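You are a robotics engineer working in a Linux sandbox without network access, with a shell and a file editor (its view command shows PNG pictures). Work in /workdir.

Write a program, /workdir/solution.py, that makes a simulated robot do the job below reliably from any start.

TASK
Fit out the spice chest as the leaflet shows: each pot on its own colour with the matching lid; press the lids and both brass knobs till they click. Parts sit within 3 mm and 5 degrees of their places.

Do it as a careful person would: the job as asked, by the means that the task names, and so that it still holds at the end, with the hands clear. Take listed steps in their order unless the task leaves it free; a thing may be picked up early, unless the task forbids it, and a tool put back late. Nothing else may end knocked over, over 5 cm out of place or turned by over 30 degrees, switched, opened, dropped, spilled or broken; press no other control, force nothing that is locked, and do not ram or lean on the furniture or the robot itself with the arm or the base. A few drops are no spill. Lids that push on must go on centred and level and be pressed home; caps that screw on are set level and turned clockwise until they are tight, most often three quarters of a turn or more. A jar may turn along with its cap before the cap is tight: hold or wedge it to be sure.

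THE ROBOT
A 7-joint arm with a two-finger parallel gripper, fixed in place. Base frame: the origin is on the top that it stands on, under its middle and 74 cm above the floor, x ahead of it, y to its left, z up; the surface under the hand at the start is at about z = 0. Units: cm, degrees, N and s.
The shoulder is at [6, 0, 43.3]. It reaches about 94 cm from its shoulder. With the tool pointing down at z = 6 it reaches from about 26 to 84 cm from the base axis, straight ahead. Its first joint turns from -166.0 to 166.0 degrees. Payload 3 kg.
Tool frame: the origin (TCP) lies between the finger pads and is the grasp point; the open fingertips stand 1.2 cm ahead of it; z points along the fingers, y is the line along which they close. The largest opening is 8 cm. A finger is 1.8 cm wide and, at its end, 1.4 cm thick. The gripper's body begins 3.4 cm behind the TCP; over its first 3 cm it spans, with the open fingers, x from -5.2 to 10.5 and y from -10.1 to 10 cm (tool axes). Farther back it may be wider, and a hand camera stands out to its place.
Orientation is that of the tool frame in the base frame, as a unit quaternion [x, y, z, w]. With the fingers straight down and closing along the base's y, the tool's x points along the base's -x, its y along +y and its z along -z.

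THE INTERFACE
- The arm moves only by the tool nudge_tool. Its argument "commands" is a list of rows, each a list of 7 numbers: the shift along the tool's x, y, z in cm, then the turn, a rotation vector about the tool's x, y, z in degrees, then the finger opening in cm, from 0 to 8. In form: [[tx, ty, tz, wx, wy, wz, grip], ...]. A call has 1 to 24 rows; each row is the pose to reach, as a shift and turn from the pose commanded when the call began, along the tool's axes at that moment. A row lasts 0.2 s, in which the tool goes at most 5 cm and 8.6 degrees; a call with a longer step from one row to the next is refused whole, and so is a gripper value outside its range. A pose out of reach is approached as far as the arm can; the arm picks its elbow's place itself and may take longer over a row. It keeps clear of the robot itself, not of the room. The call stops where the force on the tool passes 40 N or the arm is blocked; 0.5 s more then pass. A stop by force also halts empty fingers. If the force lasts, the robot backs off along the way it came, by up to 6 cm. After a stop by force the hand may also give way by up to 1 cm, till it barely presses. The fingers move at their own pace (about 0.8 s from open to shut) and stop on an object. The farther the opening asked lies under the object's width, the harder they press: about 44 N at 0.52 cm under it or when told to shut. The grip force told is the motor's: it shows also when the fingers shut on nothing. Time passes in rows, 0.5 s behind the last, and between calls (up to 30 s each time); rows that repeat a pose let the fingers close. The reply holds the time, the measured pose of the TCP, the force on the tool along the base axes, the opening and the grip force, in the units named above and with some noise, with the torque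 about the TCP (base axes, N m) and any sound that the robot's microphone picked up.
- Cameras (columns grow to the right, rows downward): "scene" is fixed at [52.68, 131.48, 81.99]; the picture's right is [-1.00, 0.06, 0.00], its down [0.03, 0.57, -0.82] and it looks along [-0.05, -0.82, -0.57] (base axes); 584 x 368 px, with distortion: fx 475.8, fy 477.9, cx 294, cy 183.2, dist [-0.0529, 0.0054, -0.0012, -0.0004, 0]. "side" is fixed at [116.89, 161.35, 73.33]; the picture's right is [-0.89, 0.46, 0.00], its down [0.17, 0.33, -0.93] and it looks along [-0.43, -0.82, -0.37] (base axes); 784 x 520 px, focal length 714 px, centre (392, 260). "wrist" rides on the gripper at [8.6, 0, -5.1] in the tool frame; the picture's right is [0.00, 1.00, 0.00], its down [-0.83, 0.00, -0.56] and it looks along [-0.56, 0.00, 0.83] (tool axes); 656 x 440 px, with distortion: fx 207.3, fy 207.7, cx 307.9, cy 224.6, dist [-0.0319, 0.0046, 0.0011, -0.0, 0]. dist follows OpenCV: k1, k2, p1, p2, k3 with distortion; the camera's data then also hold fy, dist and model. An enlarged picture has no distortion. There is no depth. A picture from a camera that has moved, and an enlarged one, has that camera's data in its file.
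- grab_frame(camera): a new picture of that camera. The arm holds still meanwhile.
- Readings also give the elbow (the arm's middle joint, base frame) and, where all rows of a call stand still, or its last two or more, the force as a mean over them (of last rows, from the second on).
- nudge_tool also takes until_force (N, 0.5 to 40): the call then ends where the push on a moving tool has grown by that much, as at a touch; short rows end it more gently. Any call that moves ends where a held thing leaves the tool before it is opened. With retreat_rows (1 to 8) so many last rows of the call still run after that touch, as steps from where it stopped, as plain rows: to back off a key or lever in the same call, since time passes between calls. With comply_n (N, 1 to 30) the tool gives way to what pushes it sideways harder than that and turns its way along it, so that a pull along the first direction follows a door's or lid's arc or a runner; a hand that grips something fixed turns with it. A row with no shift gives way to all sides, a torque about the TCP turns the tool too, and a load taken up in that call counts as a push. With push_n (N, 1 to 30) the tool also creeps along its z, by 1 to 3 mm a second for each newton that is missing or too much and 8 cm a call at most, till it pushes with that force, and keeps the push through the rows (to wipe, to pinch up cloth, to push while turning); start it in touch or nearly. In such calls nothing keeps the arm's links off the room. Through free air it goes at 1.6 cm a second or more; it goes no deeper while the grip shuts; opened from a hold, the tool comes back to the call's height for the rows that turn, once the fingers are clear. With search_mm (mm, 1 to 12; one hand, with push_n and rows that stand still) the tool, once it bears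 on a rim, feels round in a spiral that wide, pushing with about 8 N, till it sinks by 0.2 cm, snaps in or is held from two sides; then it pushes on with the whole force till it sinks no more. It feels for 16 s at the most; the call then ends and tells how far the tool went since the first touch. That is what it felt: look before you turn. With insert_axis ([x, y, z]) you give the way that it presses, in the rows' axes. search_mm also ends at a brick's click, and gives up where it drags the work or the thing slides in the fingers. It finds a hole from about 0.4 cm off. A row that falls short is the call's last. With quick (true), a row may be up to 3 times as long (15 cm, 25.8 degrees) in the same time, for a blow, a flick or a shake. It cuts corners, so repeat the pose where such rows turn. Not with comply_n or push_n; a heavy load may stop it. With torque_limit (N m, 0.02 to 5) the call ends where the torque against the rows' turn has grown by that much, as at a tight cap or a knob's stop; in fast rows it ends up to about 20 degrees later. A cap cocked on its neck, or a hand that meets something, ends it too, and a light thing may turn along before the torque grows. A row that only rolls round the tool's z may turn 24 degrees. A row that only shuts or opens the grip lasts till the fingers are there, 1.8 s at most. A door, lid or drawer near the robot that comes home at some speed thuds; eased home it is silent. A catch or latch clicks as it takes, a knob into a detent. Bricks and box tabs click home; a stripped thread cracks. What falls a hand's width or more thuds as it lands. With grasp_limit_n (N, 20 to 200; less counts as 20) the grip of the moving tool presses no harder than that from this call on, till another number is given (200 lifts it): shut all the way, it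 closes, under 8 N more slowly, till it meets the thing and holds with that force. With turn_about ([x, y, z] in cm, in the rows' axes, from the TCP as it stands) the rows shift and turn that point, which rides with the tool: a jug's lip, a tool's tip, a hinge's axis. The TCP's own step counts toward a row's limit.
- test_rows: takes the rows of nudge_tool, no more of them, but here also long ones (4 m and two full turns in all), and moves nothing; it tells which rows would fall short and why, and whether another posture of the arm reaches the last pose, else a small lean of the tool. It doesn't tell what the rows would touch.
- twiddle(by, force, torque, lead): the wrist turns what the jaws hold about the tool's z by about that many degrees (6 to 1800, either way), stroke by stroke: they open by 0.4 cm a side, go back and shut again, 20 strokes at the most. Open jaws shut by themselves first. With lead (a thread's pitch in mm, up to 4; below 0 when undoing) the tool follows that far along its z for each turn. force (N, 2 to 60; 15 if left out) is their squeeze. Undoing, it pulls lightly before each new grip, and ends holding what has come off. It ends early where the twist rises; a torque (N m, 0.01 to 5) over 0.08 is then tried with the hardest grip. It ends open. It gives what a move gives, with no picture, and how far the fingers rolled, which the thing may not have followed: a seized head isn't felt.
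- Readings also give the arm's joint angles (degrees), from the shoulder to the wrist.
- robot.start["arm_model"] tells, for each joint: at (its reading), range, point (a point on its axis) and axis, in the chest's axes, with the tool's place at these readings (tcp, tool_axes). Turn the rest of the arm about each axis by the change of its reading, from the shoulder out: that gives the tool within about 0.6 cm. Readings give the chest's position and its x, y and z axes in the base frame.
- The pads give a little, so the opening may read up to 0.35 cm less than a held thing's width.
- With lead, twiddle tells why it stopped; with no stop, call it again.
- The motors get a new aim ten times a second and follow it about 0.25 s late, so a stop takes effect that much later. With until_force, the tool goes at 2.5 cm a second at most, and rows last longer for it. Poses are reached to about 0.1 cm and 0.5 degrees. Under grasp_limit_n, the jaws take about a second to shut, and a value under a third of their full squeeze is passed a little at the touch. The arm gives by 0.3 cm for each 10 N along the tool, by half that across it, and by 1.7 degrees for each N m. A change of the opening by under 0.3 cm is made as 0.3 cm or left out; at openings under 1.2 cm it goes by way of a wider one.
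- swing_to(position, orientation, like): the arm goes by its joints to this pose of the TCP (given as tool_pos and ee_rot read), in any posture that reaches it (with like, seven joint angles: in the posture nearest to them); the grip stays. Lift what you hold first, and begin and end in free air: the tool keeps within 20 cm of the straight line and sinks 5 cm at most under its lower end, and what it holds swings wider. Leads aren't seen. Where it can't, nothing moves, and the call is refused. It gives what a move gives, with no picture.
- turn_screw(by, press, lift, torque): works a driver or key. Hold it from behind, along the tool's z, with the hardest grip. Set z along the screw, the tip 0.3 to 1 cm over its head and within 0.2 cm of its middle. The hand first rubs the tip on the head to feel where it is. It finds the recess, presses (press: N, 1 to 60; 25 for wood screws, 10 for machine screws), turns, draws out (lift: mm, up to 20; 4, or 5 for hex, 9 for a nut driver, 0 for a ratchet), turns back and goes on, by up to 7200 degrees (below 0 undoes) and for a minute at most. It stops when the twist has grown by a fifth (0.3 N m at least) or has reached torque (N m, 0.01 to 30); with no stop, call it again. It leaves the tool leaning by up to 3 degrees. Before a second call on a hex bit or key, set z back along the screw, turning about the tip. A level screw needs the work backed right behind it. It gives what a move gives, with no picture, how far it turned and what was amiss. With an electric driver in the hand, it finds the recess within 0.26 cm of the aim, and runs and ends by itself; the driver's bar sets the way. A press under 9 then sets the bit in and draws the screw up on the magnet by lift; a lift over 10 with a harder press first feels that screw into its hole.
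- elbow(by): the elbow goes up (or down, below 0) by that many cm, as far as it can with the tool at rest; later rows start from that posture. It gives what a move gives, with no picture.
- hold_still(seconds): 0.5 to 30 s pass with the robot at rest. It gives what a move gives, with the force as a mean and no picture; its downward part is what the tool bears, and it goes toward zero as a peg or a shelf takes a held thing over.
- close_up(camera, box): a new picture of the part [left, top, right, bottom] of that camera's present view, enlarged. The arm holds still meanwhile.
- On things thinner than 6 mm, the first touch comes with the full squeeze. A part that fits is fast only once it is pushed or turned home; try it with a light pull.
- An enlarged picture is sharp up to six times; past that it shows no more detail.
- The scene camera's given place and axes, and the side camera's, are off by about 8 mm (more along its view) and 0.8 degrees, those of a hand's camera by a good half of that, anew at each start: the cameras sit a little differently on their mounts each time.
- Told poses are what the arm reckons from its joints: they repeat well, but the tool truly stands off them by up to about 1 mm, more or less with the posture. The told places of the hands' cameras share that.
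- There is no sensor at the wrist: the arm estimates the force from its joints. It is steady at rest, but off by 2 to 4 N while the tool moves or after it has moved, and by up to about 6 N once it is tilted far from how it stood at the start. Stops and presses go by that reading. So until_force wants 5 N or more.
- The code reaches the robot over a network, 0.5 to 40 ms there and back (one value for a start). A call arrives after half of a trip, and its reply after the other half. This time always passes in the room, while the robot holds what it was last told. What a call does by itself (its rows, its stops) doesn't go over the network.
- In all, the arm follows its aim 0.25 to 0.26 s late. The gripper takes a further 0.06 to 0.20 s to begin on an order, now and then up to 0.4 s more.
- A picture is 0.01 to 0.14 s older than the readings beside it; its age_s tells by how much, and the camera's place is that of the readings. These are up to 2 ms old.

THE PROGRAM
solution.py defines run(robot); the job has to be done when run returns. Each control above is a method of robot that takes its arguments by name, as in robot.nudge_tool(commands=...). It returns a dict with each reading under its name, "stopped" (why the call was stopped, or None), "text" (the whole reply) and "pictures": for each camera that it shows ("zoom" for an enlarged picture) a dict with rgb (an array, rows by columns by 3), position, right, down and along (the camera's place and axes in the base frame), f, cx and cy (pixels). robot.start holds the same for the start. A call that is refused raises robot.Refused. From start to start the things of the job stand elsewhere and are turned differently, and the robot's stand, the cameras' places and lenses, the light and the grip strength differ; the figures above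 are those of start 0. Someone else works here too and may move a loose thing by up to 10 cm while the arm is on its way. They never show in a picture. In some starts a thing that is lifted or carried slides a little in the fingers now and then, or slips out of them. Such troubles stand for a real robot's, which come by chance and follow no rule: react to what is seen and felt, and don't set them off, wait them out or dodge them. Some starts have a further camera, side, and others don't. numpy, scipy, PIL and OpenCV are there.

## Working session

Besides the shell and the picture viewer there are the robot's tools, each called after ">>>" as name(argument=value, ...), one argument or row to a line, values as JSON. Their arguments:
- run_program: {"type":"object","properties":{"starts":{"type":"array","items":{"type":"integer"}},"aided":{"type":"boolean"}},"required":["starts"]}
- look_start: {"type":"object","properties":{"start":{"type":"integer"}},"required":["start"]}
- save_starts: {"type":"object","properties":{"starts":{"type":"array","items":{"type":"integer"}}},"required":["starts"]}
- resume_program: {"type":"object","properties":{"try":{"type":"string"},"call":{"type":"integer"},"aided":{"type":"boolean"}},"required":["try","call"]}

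Start 0 reads:
time_s: 0.0
tool_pos: [47.02, 30.23, 27.44]
ee_rot: [0.0, 1.0, -0.001, -0.001]
force: [0.0, 0.0, 0.0]
moment: [0.0, 0.0, 0.0]
opening: 8.0
gripper_force: 0.1
joint angles: [35.6, 7.4, 0.8, 135.0, -0.2, 37.8, 36.5]
elbow: [15.91, 7.21, 73.6]
chest position: [0.0, 0.0, 43.31]
chest axes: [[1.0, 0.0004, 0.0], [-0.0004, 1.0, 0.0], [0.0, 0.0, 1.0]]
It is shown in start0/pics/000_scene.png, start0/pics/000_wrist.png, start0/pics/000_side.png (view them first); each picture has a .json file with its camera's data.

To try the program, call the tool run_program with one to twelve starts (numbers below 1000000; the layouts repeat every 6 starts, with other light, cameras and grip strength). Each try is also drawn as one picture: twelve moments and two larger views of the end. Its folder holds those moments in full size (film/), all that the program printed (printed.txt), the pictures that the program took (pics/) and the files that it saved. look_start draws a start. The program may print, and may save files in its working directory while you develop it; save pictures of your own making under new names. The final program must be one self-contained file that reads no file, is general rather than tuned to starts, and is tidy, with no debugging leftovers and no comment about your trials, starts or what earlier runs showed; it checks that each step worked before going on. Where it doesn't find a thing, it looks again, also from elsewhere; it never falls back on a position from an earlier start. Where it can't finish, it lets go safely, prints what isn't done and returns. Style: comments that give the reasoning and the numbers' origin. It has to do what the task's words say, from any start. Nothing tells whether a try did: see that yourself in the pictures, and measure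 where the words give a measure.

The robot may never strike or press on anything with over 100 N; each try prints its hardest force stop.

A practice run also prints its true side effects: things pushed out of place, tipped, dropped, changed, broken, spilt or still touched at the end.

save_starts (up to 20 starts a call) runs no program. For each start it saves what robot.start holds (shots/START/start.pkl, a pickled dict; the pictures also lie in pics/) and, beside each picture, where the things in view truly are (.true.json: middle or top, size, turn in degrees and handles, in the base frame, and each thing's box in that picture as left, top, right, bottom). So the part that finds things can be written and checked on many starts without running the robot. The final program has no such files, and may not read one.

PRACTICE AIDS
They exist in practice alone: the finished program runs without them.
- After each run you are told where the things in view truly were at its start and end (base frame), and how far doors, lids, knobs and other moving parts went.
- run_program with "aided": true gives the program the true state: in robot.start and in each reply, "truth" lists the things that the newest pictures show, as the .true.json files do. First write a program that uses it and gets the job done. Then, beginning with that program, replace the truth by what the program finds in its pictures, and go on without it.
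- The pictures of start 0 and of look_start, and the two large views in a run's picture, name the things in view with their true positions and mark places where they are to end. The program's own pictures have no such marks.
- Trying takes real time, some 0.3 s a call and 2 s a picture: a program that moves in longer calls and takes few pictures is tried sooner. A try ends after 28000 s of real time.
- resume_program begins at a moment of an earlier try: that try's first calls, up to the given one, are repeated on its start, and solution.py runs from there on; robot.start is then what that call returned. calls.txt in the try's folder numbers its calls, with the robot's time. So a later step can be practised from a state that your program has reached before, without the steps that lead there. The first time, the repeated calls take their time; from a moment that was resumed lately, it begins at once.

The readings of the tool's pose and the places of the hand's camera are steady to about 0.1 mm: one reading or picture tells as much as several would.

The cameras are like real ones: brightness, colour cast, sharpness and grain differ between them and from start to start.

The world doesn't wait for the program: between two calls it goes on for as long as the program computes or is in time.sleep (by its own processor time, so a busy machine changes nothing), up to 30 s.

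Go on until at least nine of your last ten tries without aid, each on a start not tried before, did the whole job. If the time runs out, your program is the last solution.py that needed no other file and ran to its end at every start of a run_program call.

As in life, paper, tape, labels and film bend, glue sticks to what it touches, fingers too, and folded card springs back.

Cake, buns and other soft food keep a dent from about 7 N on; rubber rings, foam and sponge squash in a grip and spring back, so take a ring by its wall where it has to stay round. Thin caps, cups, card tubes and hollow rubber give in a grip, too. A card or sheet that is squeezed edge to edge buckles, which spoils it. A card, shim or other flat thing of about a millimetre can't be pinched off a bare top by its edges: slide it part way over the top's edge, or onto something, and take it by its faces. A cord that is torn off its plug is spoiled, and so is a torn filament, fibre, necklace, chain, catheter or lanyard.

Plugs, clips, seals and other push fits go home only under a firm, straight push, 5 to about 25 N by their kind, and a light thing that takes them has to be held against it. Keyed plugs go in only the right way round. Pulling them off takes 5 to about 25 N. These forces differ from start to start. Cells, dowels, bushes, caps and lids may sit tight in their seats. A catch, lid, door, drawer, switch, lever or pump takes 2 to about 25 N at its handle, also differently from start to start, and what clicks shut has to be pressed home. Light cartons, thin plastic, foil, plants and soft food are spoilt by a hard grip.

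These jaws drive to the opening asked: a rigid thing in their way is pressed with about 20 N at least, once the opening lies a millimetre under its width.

```bash
cd /workdir; ls -laR . | head -50; cat start0/pics/*.json; nproc; free -g; python3 -c "import cv2,scipy,numpy;print(cv2.__version__,scipy.__version__,numpy.__version__)"
```

```text
.:
total 16
drwxr-xr-x  4 agent agent 4096 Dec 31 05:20 .
drwxr-xr-x 22 root  root  4096 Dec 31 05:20 ..
drwxr-xr-x  2 agent agent 4096 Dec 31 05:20 pics
drwxr-xr-x  3 agent agent 4096 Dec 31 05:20 start0

./pics:
total 8
drwxr-xr-x 2 agent agent 4096 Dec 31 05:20 .
drwxr-xr-x 4 agent agent 4096 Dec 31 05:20 ..

./start0:
total 12
drwxr-xr-x 3 agent agent 4096 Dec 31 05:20 .
drwxr-xr-x 4 agent agent 4096 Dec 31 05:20 ..
drwxr-xr-x 2 agent agent 4096 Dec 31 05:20 pics

./start0/pics:
total 1268
drwxr-xr-x 2 agent agent   4096 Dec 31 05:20 .
drwxr-xr-x 3 agent agent   4096 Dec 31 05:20 ..
-rw-r--r-- 1 agent agent    276 Jan  1  1970 000_scene.json
-rw-r--r-- 1 agent agent 306546 Jan  1  1970 000_scene.png
-rw-r--r-- 1 agent agent    196 Jan  1  1970 000_side.json
-rw-r--r-- 1 agent agent 575696 Jan  1  1970 000_side.png
-rw-r--r-- 1 agent agent    269 Jan  1  1970 000_wrist.json
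-rw-r--r-- 1 agent agent 389498 Jan  1  1970 000_wrist.png
{"position": [52.68, 131.48, 81.99], "right": [-0.9981, 0.0613, 0.0], "down": [0.0349, 0.5677, -0.8225], "along": [-0.0504, -0.8209, -0.5688], "f": 475.8, "cx": 294.0, "cy": 183.2, "fy": 477.9, "dist": [-0.0529, 0.0054, -0.0012, -0.0004, 0], "model": "radial", "age_s": 0.099}{"position": [116.89, 161.35, 73.33], "right": [-0.8873, 0.4612, 0.0], "down": [0.1713, 0.3296, -0.9284], "along": [-0.4282, -0.8238, -0.3715], "f": 714.3, "cx": 392.0, "cy": 260.0, "age_s": 0.08}{"position": [38.35, 30.23, 32.52], "right": [-0.0007, 1.0, -0.0018], "down": [0.8298, 0.0016, 0.5579], "along": [0.5579, -0.001, -0.8298], "f": 207.3, "cx": 307.9, "cy": 224.6, "fy": 207.7, "dist": [-0.0319, 0.0046, 0.0011, -0.0, 0], "model": "radial", "age_s": 0.028}2
               total        used        free      shared  buff/cache   available
Mem:               3           0           3           0           0           3
Swap:              0           0           0
4.12.0 1.16.1 2.3.5
```

View /workdir/start0/pics/000_scene.png

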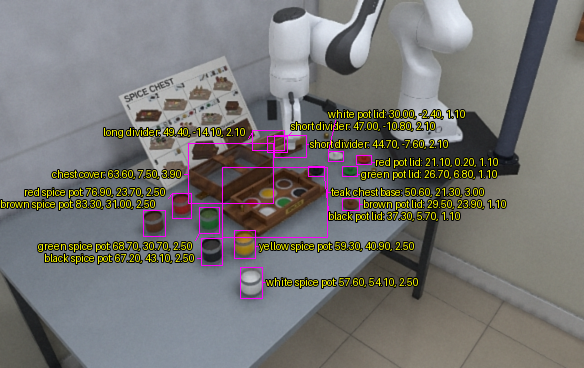

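View /workdir/start0/pics/000_wrist.png

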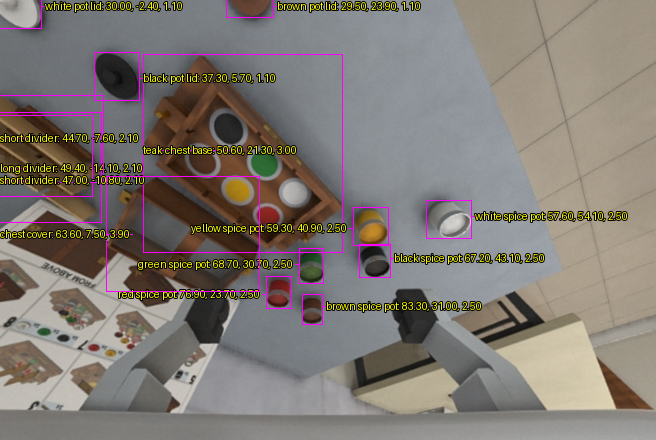

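View /workdir/start0/pics/000_side.png

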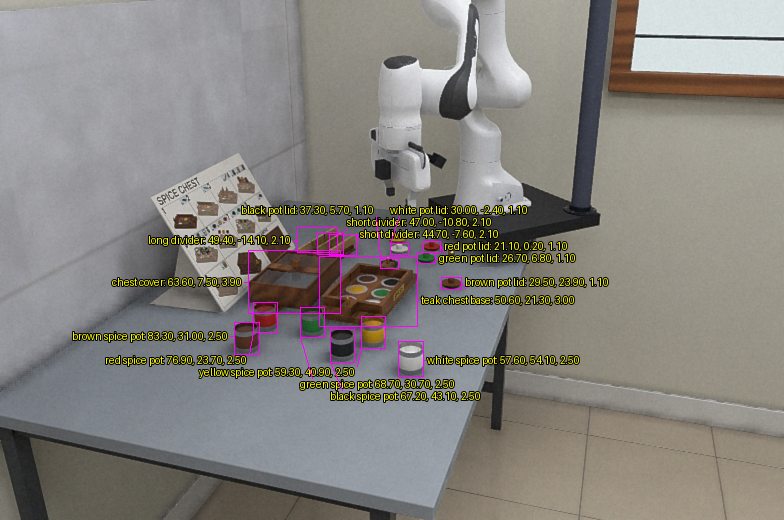

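>>> save_starts(
  starts=[0,1,2,3,4,5,6,7,8,9,10,11,12,13,14,15,16,17],
)

```text
shots/0: start.pkl, pics/000_scene.true.json, pics/000_wrist.true.json, pics/000_side.true.json
shots/1: start.pkl, pics/000_scene.true.json, pics/000_wrist.true.json, pics/000_side.true.json
shots/2: start.pkl, pics/000_scene.true.json, pics/000_wrist.true.json, pics/000_side.true.json
shots/3: start.pkl, pics/000_scene.true.json, pics/000_wrist.true.json, pics/000_side.true.json
shots/4: start.pkl, pics/000_scene.true.json, pics/000_wrist.true.json, pics/000_side.true.json
shots/5: start.pkl, pics/000_scene.true.json, pics/000_wrist.true.json, pics/000_side.true.json
shots/6: start.pkl, pics/000_scene.true.json, pics/000_wrist.true.json, pics/000_side.true.json
shots/7: start.pkl, pics/000_scene.true.json, pics/000_wrist.true.json, pics/000_side.true.json
shots/8: start.pkl, pics/000_scene.true.json, pics/000_wrist.true.json, pics/000_side.true.json
shots/9: start.pkl, pics/000_scene.true.json, pics/000_wrist.true.json, pics/000_side.true.json
shots/10: start.pkl, pics/000_scene.true.json, pics/000_wrist.true.json, pics/000_side.true.json
shots/11: start.pkl, pics/000_scene.true.json, pics/000_wrist.true.json, pics/000_side.true.json
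shots/12: start.pkl, pics/000_scene.true.json, pics/000_wrist.true.json, pics/000_side.true.json
shots/13: start.pkl, pics/000_scene.true.json, pics/000_wrist.true.json, pics/000_side.true.json
shots/14: start.pkl, pics/000_scene.true.json, pics/000_wrist.true.json, pics/000_side.true.json
shots/15: start.pkl, pics/000_scene.true.json, pics/000_wrist.true.json, pics/000_side.true.json
shots/16: start.pkl, pics/000_scene.true.json, pics/000_wrist.true.json, pics/000_side.true.json
shots/17: start.pkl, pics/000_scene.true.json, pics/000_wrist.true.json, pics/000_side.true.json
```

```bash
cd /workdir; ls shots/* | head -30; ls shots/0/pics; cat shots/0/pics/*scene.true.json
```

```text
shots/0:
pics
start.pkl

shots/1:
pics
start.pkl

shots/10:
pics
start.pkl

shots/11:
pics
start.pkl

shots/12:
pics
start.pkl

shots/13:
pics
start.pkl

shots/14:
pics
start.pkl

shots/15:
pics
000_scene.json
000_scene.png
000_scene.true.json
000_side.json
000_side.png
000_side.true.json
000_wrist.json
000_wrist.png
000_wrist.true.json
{"time_s": 0.0, "things": [{"name": "teak chest base", "centre": [50.6, 21.3, 3.0], "size": [27.6, 14.7, 6.0], "yaw": -138.0, "tilt": 0, "foot_top_z": [0.0, 6.0], "box": [222, 167, 327, 237]}, {"name": "long divider", "centre": [49.4, -14.1, 2.1], "size": [19.7, 0.5, 3.2], "yaw": -144.0, "tilt": 0, "foot_top_z": [0.5, 3.7], "box": [252, 130, 284, 150]}, {"name": "short divider", "centre": [44.7, -7.6, 2.1], "size": [13.2, 0.5, 3.2], "yaw": -144.0, "tilt": 0, "foot_top_z": [0.5, 3.7], "box": [274, 135, 306, 157]}, {"name": "short divider", "centre": [47.0, -10.8, 2.1], "size": [13.2, 0.5, 3.2], "yaw": -144.0, "tilt": 0, "foot_top_z": [0.5, 3.7], "box": [267, 136, 287, 152]}, {"name": "brown spice pot", "centre": [83.3, 31.0, 2.5], "size": [4.8, 4.8, 5.0], "yaw":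 -164.0, "tilt": 0, "foot_top_z": [0.0, 5.0], "box": [143, 210, 165, 236]}, {"name": "red spice pot", "centre": [76.9, 23.7, 2.5], "size": [4.8, 4.8, 5.0], "yaw": -171.0, "tilt": 0, "foot_top_z": [0.0, 5.0], "box": [172, 193, 191, 218]}, {"name": "yellow spice pot", "centre": [59.3, 40.9, 2.5], "size": [4.8, 4.8, 5.0], "yaw": -132.0, "tilt": 0, "foot_top_z": [0.0, 5.0], "box": [234, 230, 255, 258]}, {"name": "green spice pot", "centre": [68.7, 30.7, 2.5], "size": [4.8, 4.8, 5.0], "yaw": -132.0, "tilt": 0, "foot_top_z": [0.0, 5.0], "box": [199, 207, 219, 233]}, {"name": "black spice pot", "centre": [67.2, 43.1, 2.5], "size": [4.8, 4.8, 5.0], "yaw": -133.0, "tilt": 0, "foot_top_z": [0.0, 5.0], "box": [201, 238, 222, 265]}, {"name": "chest cover", "centre": [63.6, 7.5, 3.9], "size": [27.6, 14.7, 7.7], "yaw": -134.0, "tilt": 0, "foot_top_z": [0.0, 7.7], "box": [188, 143, 273, 203]}, {"name": "white spice pot", "centre": [57.6, 54.1, 2.5], "size": [4.8, 4.8, 5.0], "yaw": -165.0, "tilt": 0, "foot_top_z": [0.0, 5.0], "box": [240, 267, 262, 298]}, {"name": "red pot lid", "centre": [21.1, 0.2, 1.1], "size": [4.9, 4.9, 2.1], "yaw": -111.0, "tilt": 0, "foot_top_z": [0.0, 2.1], "box": [356, 155, 371, 164]}, {"name": "brown pot lid", "centre": [29.5, 23.9, 1.1], "size": [4.9, 4.9, 2.1], "yaw": -163.0, "tilt": 0, "foot_top_z": [0.0, 2.1], "box": [342, 198, 359, 210]}, {"name": "white pot lid", "centre": [30.0, -2.4, 1.1], "size": [4.9, 4.9, 2.1], "yaw": -136.0, "tilt": 0, "foot_top_z": [0.0, 2.1], "box": [328, 151, 343, 161]}, {"name": "green pot lid", "centre": [26.7, 6.8, 1.1], "size": [4.9, 4.9, 2.1], "yaw": -140.0, "tilt": 0, "foot_top_z": [0.0, 2.1], "box": [342, 166, 357, 176]}, {"name": "black pot lid", "centre": [37.3, 5.7, 1.1], "size": [4.9, 4.9, 2.1], "yaw": -169.0, "tilt":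 0, "foot_top_z": [0.0, 2.1], "box": [308, 166, 324, 176]}]}
```

```bash
cd /workdir; cat > tr.py <<'E'
import json,sys,pickle
for s in map(int,sys.argv[1:]):
    T={}
    for c in ['scene','wrist','side']:
        try: d=json.load(open(f'shots/{s}/pics/000_{c}.true.json'))
        except: continue
        for t in d['things']:
            t.pop('box',None); T[(t['name'],str(t.get('centre')))]=t
    st=pickle.load(open(f'shots/{s}/start.pkl','rb'))
    print('START',s,st['tool_pos'],st['ee_rot'],{k:v['position'] for k,v in st['pictures'].items()})
    for k in sorted(T): print('  ',*T[k].values())
E
python3 tr.py 0 1 2 3 4 5 6; python3 -c "
import pickle
s=pickle.load(open('shots/0/start.pkl','rb'))
for k,v in s.items():
    if k!='pictures': print(k,v)
for k,v in s['pictures'].items(): print(k,{a:b for a,b in v.items() if a!='rgb'})
"
python3 -c "
from PIL import Image
for c in ['scene','wrist','side']:
    ims=[Image.open(f'/workdir/shots/{s}/pics/000_{c}.png') for s in range(6)]
    print([i.size for i in ims])
    w=max(i.size[0] for i in ims);h=max(i.size[1] for i in ims)
    M=Image.new('RGB',(w*2,h*3))
    for k,i in enumerate(ims): M.paste(i,(k%2*w,k//2*h))
    M.save(f'/workdir/pics/m_{c}.png')
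"
```

```text
START 0 [47.02, 30.23, 27.44] [0.0, 1.0, -0.001, -0.001] {'scene': array([ 52.68, 131.48,  81.99]), 'wrist': array([38.35, 30.23, 32.52]), 'side': array([116.89, 161.35,  73.33])}
   black pot lid [37.3, 5.7, 1.1] [4.9, 4.9, 2.1] -169.0 0 [0.0, 2.1]
   black spice pot [67.2, 43.1, 2.5] [4.8, 4.8, 5.0] -133.0 0 [0.0, 5.0]
   brown pot lid [29.5, 23.9, 1.1] [4.9, 4.9, 2.1] -163.0 0 [0.0, 2.1]
   brown spice pot [83.3, 31.0, 2.5] [4.8, 4.8, 5.0] -164.0 0 [0.0, 5.0]
   chest cover [63.6, 7.5, 3.9] [27.6, 14.7, 7.7] -134.0 0 [0.0, 7.7]
   green pot lid [26.7, 6.8, 1.1] [4.9, 4.9, 2.1] -140.0 0 [0.0, 2.1]
   green spice pot [68.7, 30.7, 2.5] [4.8, 4.8, 5.0] -132.0 0 [0.0, 5.0]
   long divider [49.4, -14.1, 2.1] [19.7, 0.5, 3.2] -144.0 0 [0.5, 3.7]
   red pot lid [21.1, 0.2, 1.1] [4.9, 4.9, 2.1] -111.0 0 [0.0, 2.1]
   red spice pot [76.9, 23.7, 2.5] [4.8, 4.8, 5.0] -171.0 0 [0.0, 5.0]
   short divider [44.7, -7.6, 2.1] [13.2, 0.5, 3.2] -144.0 0 [0.5, 3.7]
   short divider [47.0, -10.8, 2.1] [13.2, 0.5, 3.2] -144.0 0 [0.5, 3.7]
   teak chest base [50.6, 21.3, 3.0] [27.6, 14.7, 6.0] -138.0 0 [0.0, 6.0]
   white pot lid [30.0, -2.4, 1.1] [4.9, 4.9, 2.1] -136.0 0 [0.0, 2.1]
   white spice pot [57.6, 54.1, 2.5] [4.8, 4.8, 5.0] -165.0 0 [0.0, 5.0]
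   yellow spice pot [59.3, 40.9, 2.5] [4.8, 4.8, 5.0] -132.0 0 [0.0, 5.0]
START 1 [25.08, -36.46, 28.05] [0.0, 1.0, 0.0, 0.0] {'scene': array([103.09,  14.02,  78.48]), 'wrist': array([ 16.38, -36.5 ,  33.09]), 'side': array([193.98,  20.  ,  70.73])}
   black pot lid [20.8, -23.9, 1.1] [4.9, 4.9, 2.1] -174.0 0 [0.0, 2.1]
   black spice pot [68.7, -9.9, 2.5] [4.8, 4.8, 5.0] -179.0 0 [0.0, 5.0]
   brown pot lid [28.5, -5.9, 1.1] [4.9, 4.9, 2.1] 174.0 0 [0.0, 2.1]
   brown spice pot [78.9, -31.6, 2.5] [4.8, 4.8, 5.0] -164.0 0 [0.0, 5.0]
   chest cover [50.7, -38.2, 3.9] [27.6, 14.7, 7.7] 180.0 0 [0.0, 7.7]
   green pot lid [17.7, -14.6, 1.1] [4.9, 4.9, 2.1] -143.0 0 [0.0, 2.1]
   green spice pot [60.8, -16.1, 2.5] [4.8, 4.8, 5.0] 178.0 0 [0.0, 5.0]
   long divider [21.1, -41.3, 2.1] [19.7, 0.5, 3.2] -178.0 0 [0.5, 3.7]
   red pot lid [17.1, -6.3, 1.1] [4.9, 4.9, 2.1] -171.0 0 [0.0, 2.1]
   red spice pot [69.9, -31.3, 2.5] [4.8, 4.8, 5.0] -166.0 0 [0.0, 5.0]
   short divider [20.7, -33.3, 2.1] [13.2, 0.5, 3.2] -178.0 0 [0.5, 3.7]
   short divider [20.9, -37.3, 2.1] [13.2, 0.5, 3.2] -178.0 0 [0.5, 3.7]
   teak chest base [40.4, -20.5, 3.0] [27.6, 14.7, 6.0] -179.0 0 [0.0, 6.0]
   white pot lid [10.6, -27.4, 1.1] [4.9, 4.9, 2.1] -167.0 0 [0.0, 2.1]
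   white spice pot [79.6, -15.2, 2.5] [4.8, 4.8, 5.0] 153.0 0 [0.0, 5.0]
   yellow spice pot [56.0, -3.0, 2.5] [4.8, 4.8, 5.0] -161.0 0 [0.0, 5.0]
START 2 [50.82, 3.48, 24.63] [0.0, 1.0, 0.0, 0.0] {'scene': array([61.15, 74.77, 90.97]), 'wrist': array([42.21,  3.57, 29.65]), 'side': array([ 44.06, 112.25,  32.98])}
   black pot lid [36.9, 6.3, 1.1] [4.9, 4.9, 2.1] -131.0 0 [0.0, 2.1]
   black spice pot [53.0, 47.9, 2.5] [4.8, 4.8, 5.0] -105.0 0 [0.0, 5.0]
   brown pot lid [31.9, 26.0, 1.1] [4.9, 4.9, 2.1] -164.0 0 [0.0, 2.1]
   brown spice pot [79.6, 41.7, 2.5] [4.8, 4.8, 5.0] -165.0 0 [0.0, 5.0]
   chest cover [64.9, 7.9, 3.9] [27.6, 14.7, 7.7] -137.0 0 [0.0, 7.7]
   green pot lid [20.1, 11.2, 1.1] [4.9, 4.9, 2.1] -170.0 0 [0.0, 2.1]
   green spice pot [64.1, 33.3, 2.5] [4.8, 4.8, 5.0] -148.0 0 [0.0, 5.0]
   long divider [42.4, -12.4, 2.1] [19.7, 0.5, 3.2] -148.0 0 [0.5, 3.7]
   red pot lid [19.4, 0.3, 1.1] [4.9, 4.9, 2.1] -148.0 0 [0.0, 2.1]
   red spice pot [76.7, 25.5, 2.5] [4.8, 4.8, 5.0] -120.0 0 [0.0, 5.0]
   short divider [38.2, -5.6, 2.1] [13.2, 0.5, 3.2] -148.0 0 [0.5, 3.7]
   short divider [40.3, -9.0, 2.1] [13.2, 0.5, 3.2] -148.0 0 [0.5, 3.7]
   teak chest base [49.7, 20.6, 3.0] [27.6, 14.7, 6.0] -141.0 0 [0.0, 6.0]
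   white pot lid [33.4, -0.2, 1.1] [4.9, 4.9, 2.1] -124.0 0 [0.0, 2.1]
   white spice pot [61.2, 54.8, 2.5] [4.8, 4.8, 5.0] -130.0 0 [0.0, 5.0]
   yellow spice pot [60.1, 39.8, 2.5] [4.8, 4.8, 5.0] -133.0 0 [0.0, 5.0]
START 3 [43.45, -9.02, 31.92] [0.0, 1.0, 0.0, 0.0] {'scene': array([66.64, 77.74, 90.63]), 'wrist': array([34.77, -9.03, 36.96]), 'side': array([110.5 , 126.81,  56.39])}
   black pot lid [38.7, 4.4, 1.1] [4.9, 4.9, 2.1] -135.0 0 [0.0, 2.1]
   black spice pot [56.8, 49.2, 2.5] [4.8, 4.8, 5.0] -113.0 0 [0.0, 5.0]
   brown pot lid [30.8, 11.2, 1.1] [4.9, 4.9, 2.1] -125.0 0 [0.0, 2.1]
   brown spice pot [82.6, 31.8, 2.5] [4.8, 4.8, 5.0] -140.0 0 [0.0, 5.0]
   chest cover [65.3, 7.7, 3.9] [27.6, 14.7, 7.7] -133.0 0 [0.0, 7.7]
   green pot lid [27.2, 21.6, 1.1] [4.9, 4.9, 2.1] -156.0 0 [0.0, 2.1]
   green spice pot [61.4, 37.5, 2.5] [4.8, 4.8, 5.0] -125.0 0 [0.0, 5.0]
   long divider [41.9, -13.7, 2.1] [19.7, 0.5, 3.2] -136.0 0 [0.5, 3.7]
   red pot lid [20.4, -1.9, 1.1] [4.9, 4.9, 2.1] -111.0 0 [0.0, 2.1]
   red spice pot [70.9, 38.0, 2.5] [4.8, 4.8, 5.0] -140.0 0 [0.0, 5.0]
   short divider [36.3, -7.9, 2.1] [13.2, 0.5, 3.2] -136.0 0 [0.5, 3.7]
   short divider [39.1, -10.8, 2.1] [13.2, 0.5, 3.2] -136.0 0 [0.5, 3.7]
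   teak chest base [48.1, 20.8, 3.0] [27.6, 14.7, 6.0] -139.0 0 [0.0, 6.0]
   white pot lid [33.6, 0.0, 1.1] [4.9, 4.9, 2.1] -136.0 0 [0.0, 2.1]
   white spice pot [72.2, 54.4, 2.5] [4.8, 4.8, 5.0] -159.0 0 [0.0, 5.0]
   yellow spice pot [47.2, 38.0, 2.5] [4.8, 4.8, 5.0] -134.0 0 [0.0, 5.0]
START 4 [32.1, 26.26, 35.48] [0.0, 1.0, 0.0, 0.0] {'scene': array([73.96, 68.36, 91.36]), 'wrist': array([23.53, 26.2 , 40.53]), 'side': array([100.93,  91.34,  38.52])}
   black pot lid [39.3, 4.2, 1.1] [4.9, 4.9, 2.1] -132.0 0 [0.0, 2.1]
   black spice pot [67.0, 41.4, 2.5] [4.8, 4.8, 5.0] -138.0 0 [0.0, 5.0]
   brown pot lid [35.6, 26.8, 1.1] [4.9, 4.9, 2.1] -168.0 0 [0.0, 2.1]
   brown spice pot [77.8, 45.1, 2.5] [4.8, 4.8, 5.0] -119.0 0 [0.0, 5.0]
   chest cover [63.3, 10.5, 3.9] [27.6, 14.7, 7.7] -139.0 0 [0.0, 7.7]
   green pot lid [24.9, 3.2, 1.1] [4.9, 4.9, 2.1] -113.0 0 [0.0, 2.1]
   green spice pot [59.4, 38.0, 2.5] [4.8, 4.8, 5.0] -135.0 0 [0.0, 5.0]
   long divider [42.1, -13.3, 2.1] [19.7, 0.5, 3.2] -145.0 0 [0.5, 3.7]
   red pot lid [18.6, 14.1, 1.1] [4.9, 4.9, 2.1] -167.0 0 [0.0, 2.1]
   red spice pot [73.4, 36.3, 2.5] [4.8, 4.8, 5.0] -104.0 0 [0.0, 5.0]
   short divider [37.5, -6.7, 2.1] [13.2, 0.5, 3.2] -145.0 0 [0.5, 3.7]
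   short divider [39.8, -10.0, 2.1] [13.2, 0.5, 3.2] -145.0 0 [0.5, 3.7]
   teak chest base [48.8, 20.3, 3.0] [27.6, 14.7, 6.0] -135.0 0 [0.0, 6.0]
   white pot lid [32.6, 0.2, 1.1] [4.9, 4.9, 2.1] -130.0 0 [0.0, 2.1]
   white spice pot [64.1, 50.7, 2.5] [4.8, 4.8, 5.0] -133.0 0 [0.0, 5.0]
   yellow spice pot [53.1, 41.7, 2.5] [4.8, 4.8, 5.0] -144.0 0 [0.0, 5.0]
START 5 [47.53, -9.66, 35.47] [-0.002, 1.0, -0.001, 0.001] {'scene': array([122.2 ,  -0.27,  70.06]), 'wrist': array([38.93, -9.77, 40.5 ]), 'side': array([193.79,  51.48,  63.81])}
   black pot lid [29.8, -22.9, 1.1] [4.9, 4.9, 2.1] 180.0 0 [0.0, 2.1]
   black spice pot [78.5, -11.7, 2.5] [4.8, 4.8, 5.0] -160.0 0 [0.0, 5.0]
   brown pot lid [38.4, -3.2, 1.1] [4.9, 4.9, 2.1] -143.0 0 [0.0, 2.1]
   brown spice pot [82.3, -26.1, 2.5] [4.8, 4.8, 5.0] 176.0 0 [0.0, 5.0]
   chest cover [54.4, -38.8, 3.9] [27.6, 14.7, 7.7] 171.0 0 [0.0, 7.7]
   green pot lid [22.9, -15.9, 1.1] [4.9, 4.9, 2.1] 164.0 0 [0.0, 2.1]
   green spice pot [72.5, -24.1, 2.5] [4.8, 4.8, 5.0] 179.0 0 [0.0, 5.0]
   long divider [21.8, -40.3, 2.1] [19.7, 0.5, 3.2] -176.0 0 [0.5, 3.7]
   red pot lid [23.1, -7.7, 1.1] [4.9, 4.9, 2.1] -169.0 0 [0.0, 2.1]
   red spice pot [76.1, -35.4, 2.5] [4.8, 4.8, 5.0] -160.0 0 [0.0, 5.0]
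   short divider [21.2, -32.4, 2.1] [13.2, 0.5, 3.2] -176.0 0 [0.5, 3.7]
   short divider [21.5, -36.3, 2.1] [13.2, 0.5, 3.2] -176.0 0 [0.5, 3.7]
   teak chest base [50.2, -18.6, 3.0] [27.6, 14.7, 6.0] 172.0 0 [0.0, 6.0]
   white pot lid [22.6, -25.3, 1.1] [4.9, 4.9, 2.1] -164.0 0 [0.0, 2.1]
   white spice pot [86.9, -5.5, 2.5] [4.8, 4.8, 5.0] -176.0 0 [0.0, 5.0]
   yellow spice pot [69.5, -8.9, 2.5] [4.8, 4.8, 5.0] -171.0 0 [0.0, 5.0]
START 6 [47.49, -9.92, 25.83] [-0.001, 1.0, 0.0, 0.0] {'scene': array([73.14, 89.87, 72.77]), 'wrist': array([38.6 , -9.84, 30.69]), 'side': array([106.29, 213.66,  98.14])}
   black pot lid [37.3, 5.7, 1.1] [4.9, 4.9, 2.1] -169.0 0 [0.0, 2.1]
   black spice pot [67.2, 43.1, 2.5] [4.8, 4.8, 5.0] -133.0 0 [0.0, 5.0]
   brown pot lid [29.5, 23.9, 1.1] [4.9, 4.9, 2.1] -163.0 0 [0.0, 2.1]
   brown spice pot [83.3, 31.0, 2.5] [4.8, 4.8, 5.0] -164.0 0 [0.0, 5.0]
   chest cover [63.6, 7.5, 3.9] [27.6, 14.7, 7.7] -134.0 0 [0.0, 7.7]
   green pot lid [26.7, 6.8, 1.1] [4.9, 4.9, 2.1] -140.0 0 [0.0, 2.1]
   green spice pot [68.7, 30.7, 2.5] [4.8, 4.8, 5.0] -132.0 0 [0.0, 5.0]
   long divider [49.4, -14.1, 2.1] [19.7, 0.5, 3.2] -144.0 0 [0.5, 3.7]
   red pot lid [21.1, 0.2, 1.1] [4.9, 4.9, 2.1] -111.0 0 [0.0, 2.1]
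   red spice pot [76.9, 23.7, 2.5] [4.8, 4.8, 5.0] -171.0 0 [0.0, 5.0]
   short divider [44.7, -7.6, 2.1] [13.2, 0.5, 3.2] -144.0 0 [0.5, 3.7]
   short divider [47.0, -10.8, 2.1] [13.2, 0.5, 3.2] -144.0 0 [0.5, 3.7]
   teak chest base [50.6, 21.3, 3.0] [27.6, 14.7, 6.0] -138.0 0 [0.0, 6.0]
   white pot lid [30.0, -2.4, 1.1] [4.9, 4.9, 2.1] -136.0 0 [0.0, 2.1]
   white spice pot [57.6, 54.1, 2.5] [4.8, 4.8, 5.0] -165.0 0 [0.0, 5.0]
   yellow spice pot [59.3, 40.9, 2.5] [4.8, 4.8, 5.0] -132.0 0 [0.0, 5.0]
stopped None
text time_s: 0.0
tool_pos: [47.02, 30.23, 27.44]
ee_rot: [0.0, 1.0, -0.001, -0.001]
force: [0.0, 0.0, 0.0]
moment: [0.0, 0.0, 0.0]
opening: 8.0
gripper_force: 0.1
joint angles: [35.6, 7.4, 0.8, 135.0, -0.2, 37.8, 36.5]
elbow: [15.91, 7.21, 73.6]
chest position: [0.0, 0.0, 43.31]
chest axes: [[1.0, 0.0004, 0.0], [-0.0004, 1.0, 0.0], [0.0, 0.0, 1.0]]
time_s 0.0
tool_pos [47.02, 30.23, 27.44]
ee_rot [0.0, 1.0, -0.001, -0.001]
force [0.0, 0.0, 0.0]
moment [0.0, 0.0, 0.0]
opening 8.0
gripper_force 0.1
joint angles [35.6, 7.4, 0.8, 135.0, -0.2, 37.8, 36.5]
elbow [15.91, 7.21, 73.6]
chest position [0.0, 0.0, 43.31]
chest axes [[1.0, 0.0004, 0.0], [-0.0004, 1.0, 0.0], [0.0, 0.0, 1.0]]
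arm_model {'at': [35.56, 7.41, 0.78, 134.99, -0.22, 37.77, 36.49], 'range': [[-164.0, 164.0], [-99.0, 99.0], [-164.0, 164.0], [6.0, 174.0], [-164.0, 164.0], [-33.0, 179.0], [-209.0, 119.0]], 'point': [[6.0, 0.0, 0.0], [6.0, 0.0, 0.0], [9.32, 2.37, 31.34], [15.91, 7.22, 30.28], [40.02, 25.01, 4.88], [40.02, 25.01, 4.88], [47.07, 30.22, -5.84]], 'axis': [[0.0, 0.0, 1.0], [-0.5816, 0.8135, 0.0], [0.1049, 0.075, 0.9916], [-0.5925, 0.8055, 0.0018], [0.4907, 0.3626, -0.7923], [-0.5949, 0.8038, -0.0005], [-0.0021, -0.0023, -1.0]], 'slides': [False, False, False, False, False, False, False], 'tcp': [47.05, 30.2, -15.84], 'tool_axes': [[-1.0, -0.0004, 0.0021], [-0.0004, 1.0, -0.0023], [-0.0021, -0.0023, -1.0]]}
scene {'position': array([ 52.68, 131.48,  81.99]), 'right': array([-0.9981,  0.0613,  0.    ]), 'down': array([ 0.0349,  0.5677, -0.8225]), 'along': array([-0.0504, -0.8209, -0.5688]), 'f': 475.8, 'cx': 294.0, 'cy': 183.2, 'fy': 477.9, 'dist': array([-0.0529,  0.0054, -0.0012, -0.0004,  0.    ]), 'model': 'radial', 'age_s': 0.099}
wrist {'position': array([38.35, 30.23, 32.52]), 'right': array([-7.0e-04,  1.0e+00, -1.8e-03]), 'down': array([0.8298, 0.0016, 0.5579]), 'along': array([ 0.5579, -0.001 , -0.8298]), 'f': 207.3, 'cx': 307.9, 'cy': 224.6, 'fy': 207.7, 'dist': array([-0.0319,  0.0046,  0.0011, -0.    ,  0.    ]), 'model': 'radial', 'age_s': 0.028}
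side {'position': array([116.89, 161.35,  73.33]), 'right': array([-0.8873,  0.4612,  0.    ]), 'down': array([ 0.1713,  0.3296, -0.9284]), 'along': array([-0.4282, -0.8238, -0.3715]), 'f': 714.3, 'cx': 392.0, 'cy': 260.0, 'age_s': 0.08}
[(584, 368), (584, 368), (584, 368), (584, 368), (584, 368), (584, 368)]
[(656, 440), (656, 440), (656, 440), (656, 440), (656, 440), (656, 440)]
[(784, 520), (784, 520), (784, 520), (784, 520), (784, 520), (784, 520)]
```

View /workdir/pics/m_scene.png

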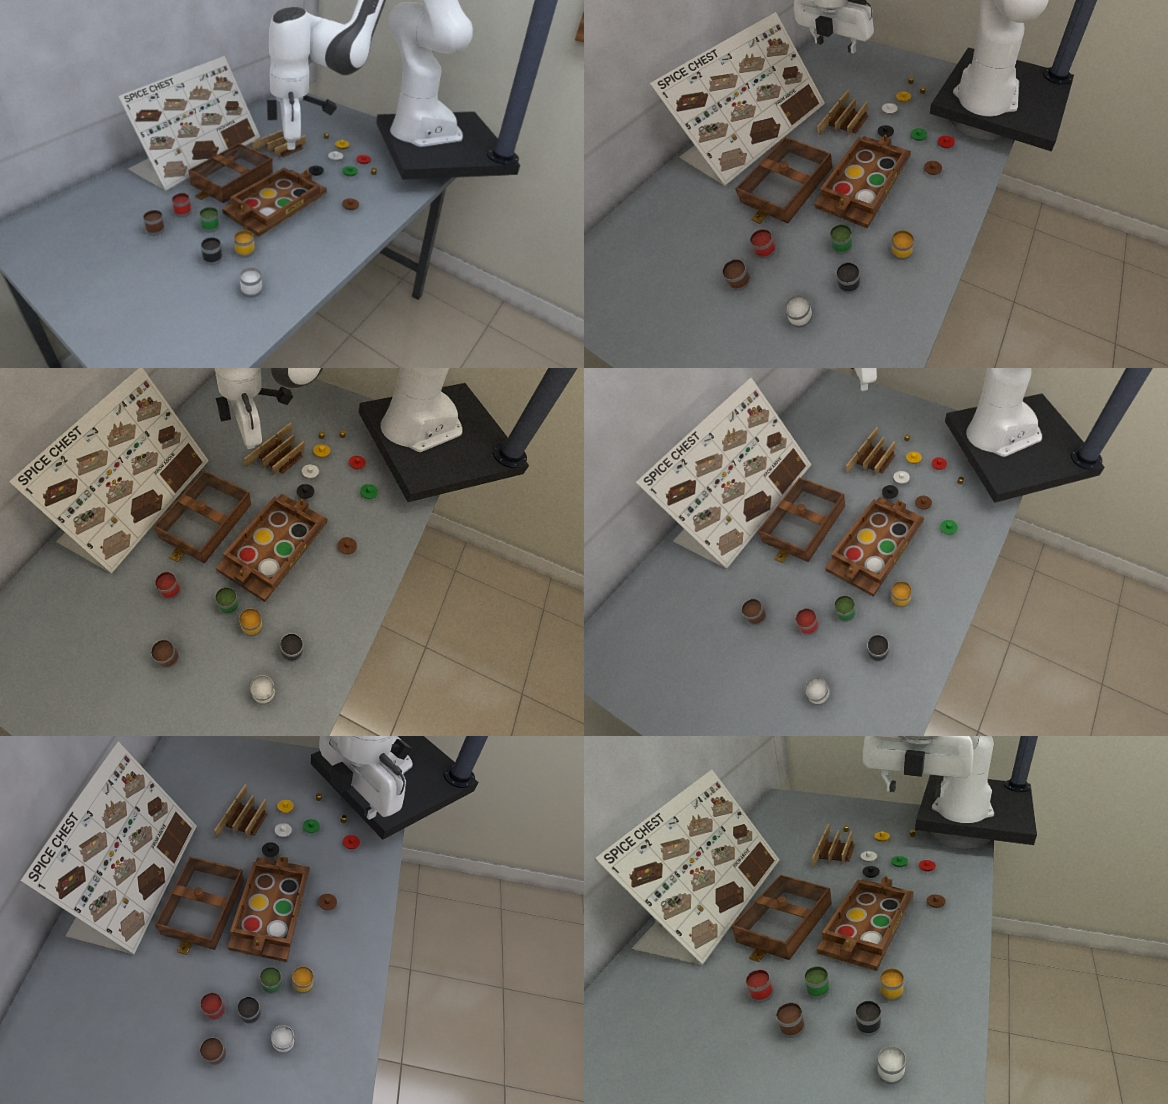

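View /workdir/pics/m_wrist.png

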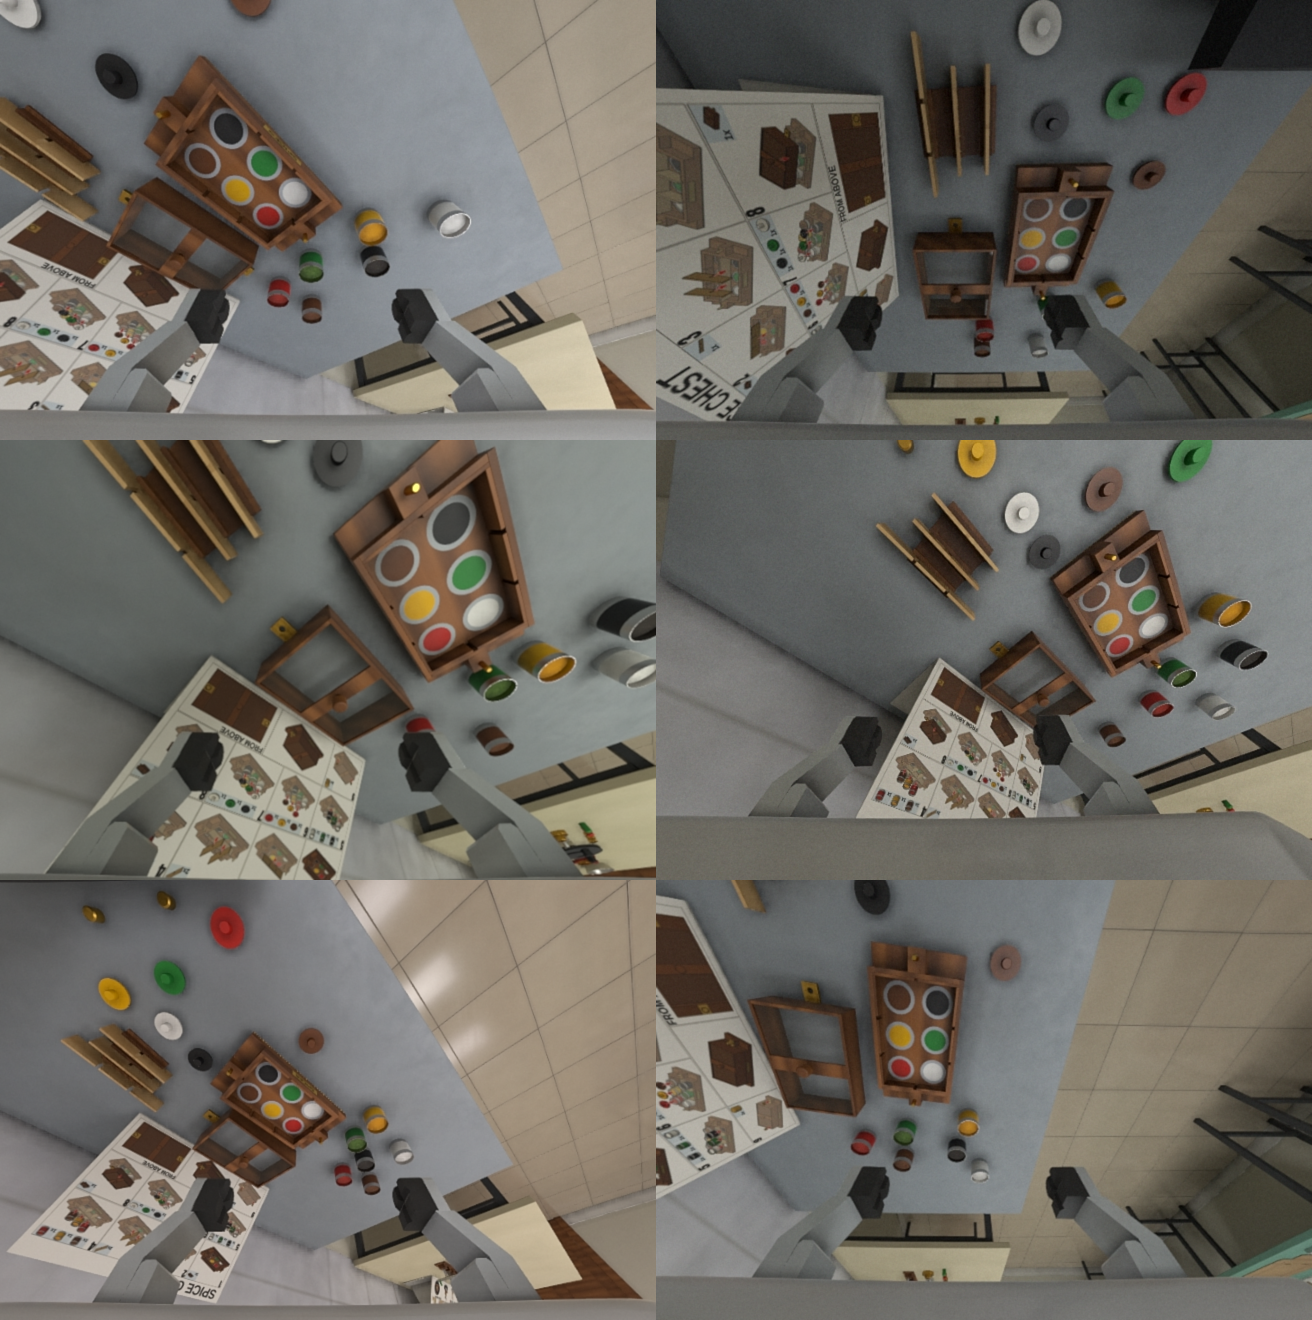

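```bash
cd /workdir; cat > solution.py <<'E'
import json
def run(robot):
    print([k for k in dir(robot) if not k.startswith('_')])
    print(robot.start.get('truth'))
    for b in [[5,30,205,235],[5,80,95,170],[70,30,160,120],[50,140,140,230],[110,80,200,170],[60,90,140,170],[140,125,340,240],[225,135,340,240],[140,130,250,235],[220,80,370,150]]:
        r=robot.close_up(camera='scene',box=b)
        print(r['text']); print({k:v for k,v in r['pictures']['zoom'].items() if k!='rgb'}, r['pictures']['zoom']['rgb'].shape)
        for t in r.get('truth',[]): print('   ',t)
E
```

```text
(no output)
```

>>> run_program(
  starts=[5],
  aided=true,
)

```text
start 5: the program ran to its end; ended at 0 s after 10 calls; force stops 0; side effects: none; picture: runs/002_start5/film.png
truly, at the start (base frame, cm): teak chest base middle [50.2, -18.6, 3.0], turned 172.0 degrees; long divider middle [21.8, -40.3, 2.1], turned -176.0 degrees; short divider middle [21.2, -32.4, 2.1], turned -176.0 degrees; short divider middle [21.5, -36.3, 2.1], turned -176.0 degrees; brown spice pot middle [82.3, -26.1, 2.5], turned 176.0 degrees; red spice pot middle [76.1, -35.4, 2.5], turned -160.0 degrees; yellow spice pot middle [69.5, -8.9, 2.5], turned -171.0 degrees; green spice pot middle [72.5, -24.1, 2.5], turned 179.0 degrees; black spice pot middle [78.5, -11.7, 2.5], turned -160.0 degrees; chest cover middle [54.4, -38.8, 3.9], turned 171.0 degrees; white spice pot middle [86.9, -5.5, 2.5], turned -176.0 degrees; red pot lid middle [23.1, -7.7, 1.1], turned -169.0 degrees; brown pot lid middle [38.4, -3.2, 1.1], turned -143.0 degrees; white pot lid middle [22.6, -25.3, 1.1], turned -164.0 degrees; green pot lid middle [22.9, -15.9, 1.1], turned 164.0 degrees; black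 pot lid middle [29.8, -22.9, 1.1], turned 180.0 degrees
truly, at the end (base frame, cm): teak chest base middle [50.2, -18.6, 3.0], turned 172.0 degrees; long divider middle [21.8, -40.3, 2.1], turned -176.0 degrees; short divider middle [21.2, -32.4, 2.1], turned -176.0 degrees; short divider middle [21.5, -36.3, 2.1], turned -176.0 degrees; brown spice pot middle [82.3, -26.1, 2.5], turned 176.0 degrees; red spice pot middle [76.1, -35.4, 2.5], turned -160.0 degrees; yellow spice pot middle [69.5, -8.9, 2.5], turned -171.0 degrees; green spice pot middle [72.5, -24.1, 2.5], turned 179.0 degrees; black spice pot middle [78.5, -11.7, 2.5], turned -160.0 degrees; chest cover middle [54.4, -38.8, 3.9], turned 171.0 degrees; white spice pot middle [86.9, -5.5, 2.5], turned -176.0 degrees; red pot lid middle [23.1, -7.7, 1.1], turned -169.0 degrees; brown pot lid middle [38.4, -3.2, 1.1], turned -143.0 degrees; white pot lid middle [22.6, -25.3, 1.1], turned -164.0 degrees; green pot lid middle [22.9, -15.9, 1.1], turned 164.0 degrees; black pot lid middle [29.8, -22.9, 1.1], turned 180.0 degrees
, 2.1]}
3.88 times; it has an f, cx and cy of its own
{'position': array([122.2 ,  -0.27,  70.06]), 'right': array([-0.2202,  0.9755,  0.    ]), 'down': array([ 0.6715,  0.1516, -0.7253]), 'along': array([-0.7075, -0.1597, -0.6884]), 'f': 1576.3, 'cx': 288.0, 'cy': 450.0, 'age_s': 0.093} (372, 584, 3)
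    {'name': 'teak chest base', 'centre': [50.2, -18.6, 3.0], 'size': [27.6, 14.7, 6.0], 'yaw': 172.0, 'tilt': 0, 'foot_top_z': [0.0, 6.0]}
    {'name': 'long divider', 'centre': [21.8, -40.3, 2.1], 'size': [19.7, 0.5, 3.2], 'yaw': -176.0, 'tilt': 0, 'foot_top_z': [0.5, 3.7]}
    {'name': 'short divider', 'centre': [21.2, -32.4, 2.1], 'size': [13.2, 0.5, 3.2], 'yaw': -176.0, 'tilt': 0, 'foot_top_z': [0.5, 3.7]}
    {'name': 'short divider', 'centre': [21.5, -36.3, 2.1], 'size': [13.2, 0.5, 3.2], 'yaw': -176.0, 'tilt': 0, 'foot_top_z': [0.5, 3.7]}
    {'name': 'brown spice pot', 'centre': [82.3, -26.1, 2.5], 'size': [4.8, 4.8, 5.0], 'yaw': 176.0, 'tilt': 0, 'foot_top_z': [0.0, 5.0]}
    {'name': 'red spice pot', 'centre': [76.1, -35.4, 2.5], 'size': [4.8, 4.8, 5.0], 'yaw': -160.0, 'tilt': 0, 'foot_top_z': [0.0, 5.0]}
    {'name': 'yellow spice pot', 'centre': [69.5, -8.9, 2.5], 'size': [4.8, 4.8, 5.0], 'yaw': -171.0, 'tilt': 0, 'foot_top_z': [0.0, 5.0]}
    {'name': 'green spice pot', 'centre': [72.5, -24.1, 2.5], 'size': [4.8, 4.8, 5.0], 'yaw': 179.0, 'tilt': 0, 'foot_top_z': [0.0, 5.0]}
    {'name': 'black spice pot', 'centre': [78.5, -11.7, 2.5], 'size': [4.8, 4.8, 5.0], 'yaw': -160.0, 'tilt': 0, 'foot_top_z': [0.0, 5.0]}
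    {'name': 'chest cover', 'centre': [54.4, -38.8, 3.9], 'size': [27.6, 14.7, 7.7], 'yaw': 171.0, 'tilt': 0, 'foot_top_z': [0.0, 7.7]}
    {'name': 'white spice pot', 'centre': [86.9, -5.5, 2.5], 'size': [4.8, 4.8, 5.0], 'yaw': -176.0, 'tilt': 0, 'foot_top_z': [0.0, 5.0]}
    {'name': 'red pot lid', 'centre': [23.1, -7.7, 1.1], 'size': [4.9, 4.9, 2.1], 'yaw': -169.0, 'tilt': 0, 'foot_top_z': [0.0, 2.1]}
    {'name': 'brown pot lid', 'centre': [38.4, -3.2, 1.1], 'size': [4.9, 4.9, 2.1], 'yaw': -143.0, 'tilt': 0, 'foot_top_z': [0.0, 2.1]}
    {'name': 'white pot lid', 'centre': [22.6, -25.3, 1.1], 'size': [4.9, 4.9, 2.1], 'yaw': -164.0, 'tilt': 0, 'foot_top_z': [0.0, 2.1]}
    {'name': 'green pot lid', 'centre': [22.9, -15.9, 1.1], 'size': [4.9, 4.9, 2.1], 'yaw': 164.0, 'tilt': 0, 'foot_top_z': [0.0, 2.1]}
    {'name': 'black pot lid', 'centre': [29.8, -22.9, 1.1], 'size': [4.9, 4.9, 2.1], 'yaw': 180.0, 'tilt': 0, 'foot_top_z': [0.0, 2.1]}
```

```bash
cd /workdir; ls -R runs/002_start5 | head -60; cat > mont.py <<'E'
import sys
from PIL import Image
out=sys.argv[1]; n=int(sys.argv[2]); ims=[Image.open(f) for f in sys.argv[3:]]
w=max(i.size[0] for i in ims);h=max(i.size[1] for i in ims)
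M=Image.new('RGB',(w*n,h*((len(ims)+n-1)//n)))
for k,i in enumerate(ims): M.paste(i,(k%n*w,k//n*h))
M.save('/workdir/pics/'+out+'.png')
E
python3 mont.py a 3 runs/002_start5/pics/*zoom*.png
```

```text
runs/002_start5:
calls.txt
film
film.png
pics
printed.txt
solution.py

runs/002_start5/film:
00_0s.png
01_0s.png
02_0s.png
03_0s.png
04_0s.png
05_0s.png
06_0s.png
07_0s.png
08_0s.png
09_0s.png
10_0s.png
11_0s.png

runs/002_start5/pics:
000_scene.json
000_scene.png
000_side.json
000_side.png
000_wrist.json
000_wrist.png
001_zoom.json
001_zoom.png
002_zoom.json
002_zoom.png
003_zoom.json
003_zoom.png
004_zoom.json
004_zoom.png
005_zoom.json
005_zoom.png
006_zoom.json
006_zoom.png
007_zoom.json
007_zoom.png
008_zoom.json
008_zoom.png
009_zoom.json
009_zoom.png
010_zoom.json
010_zoom.png
```

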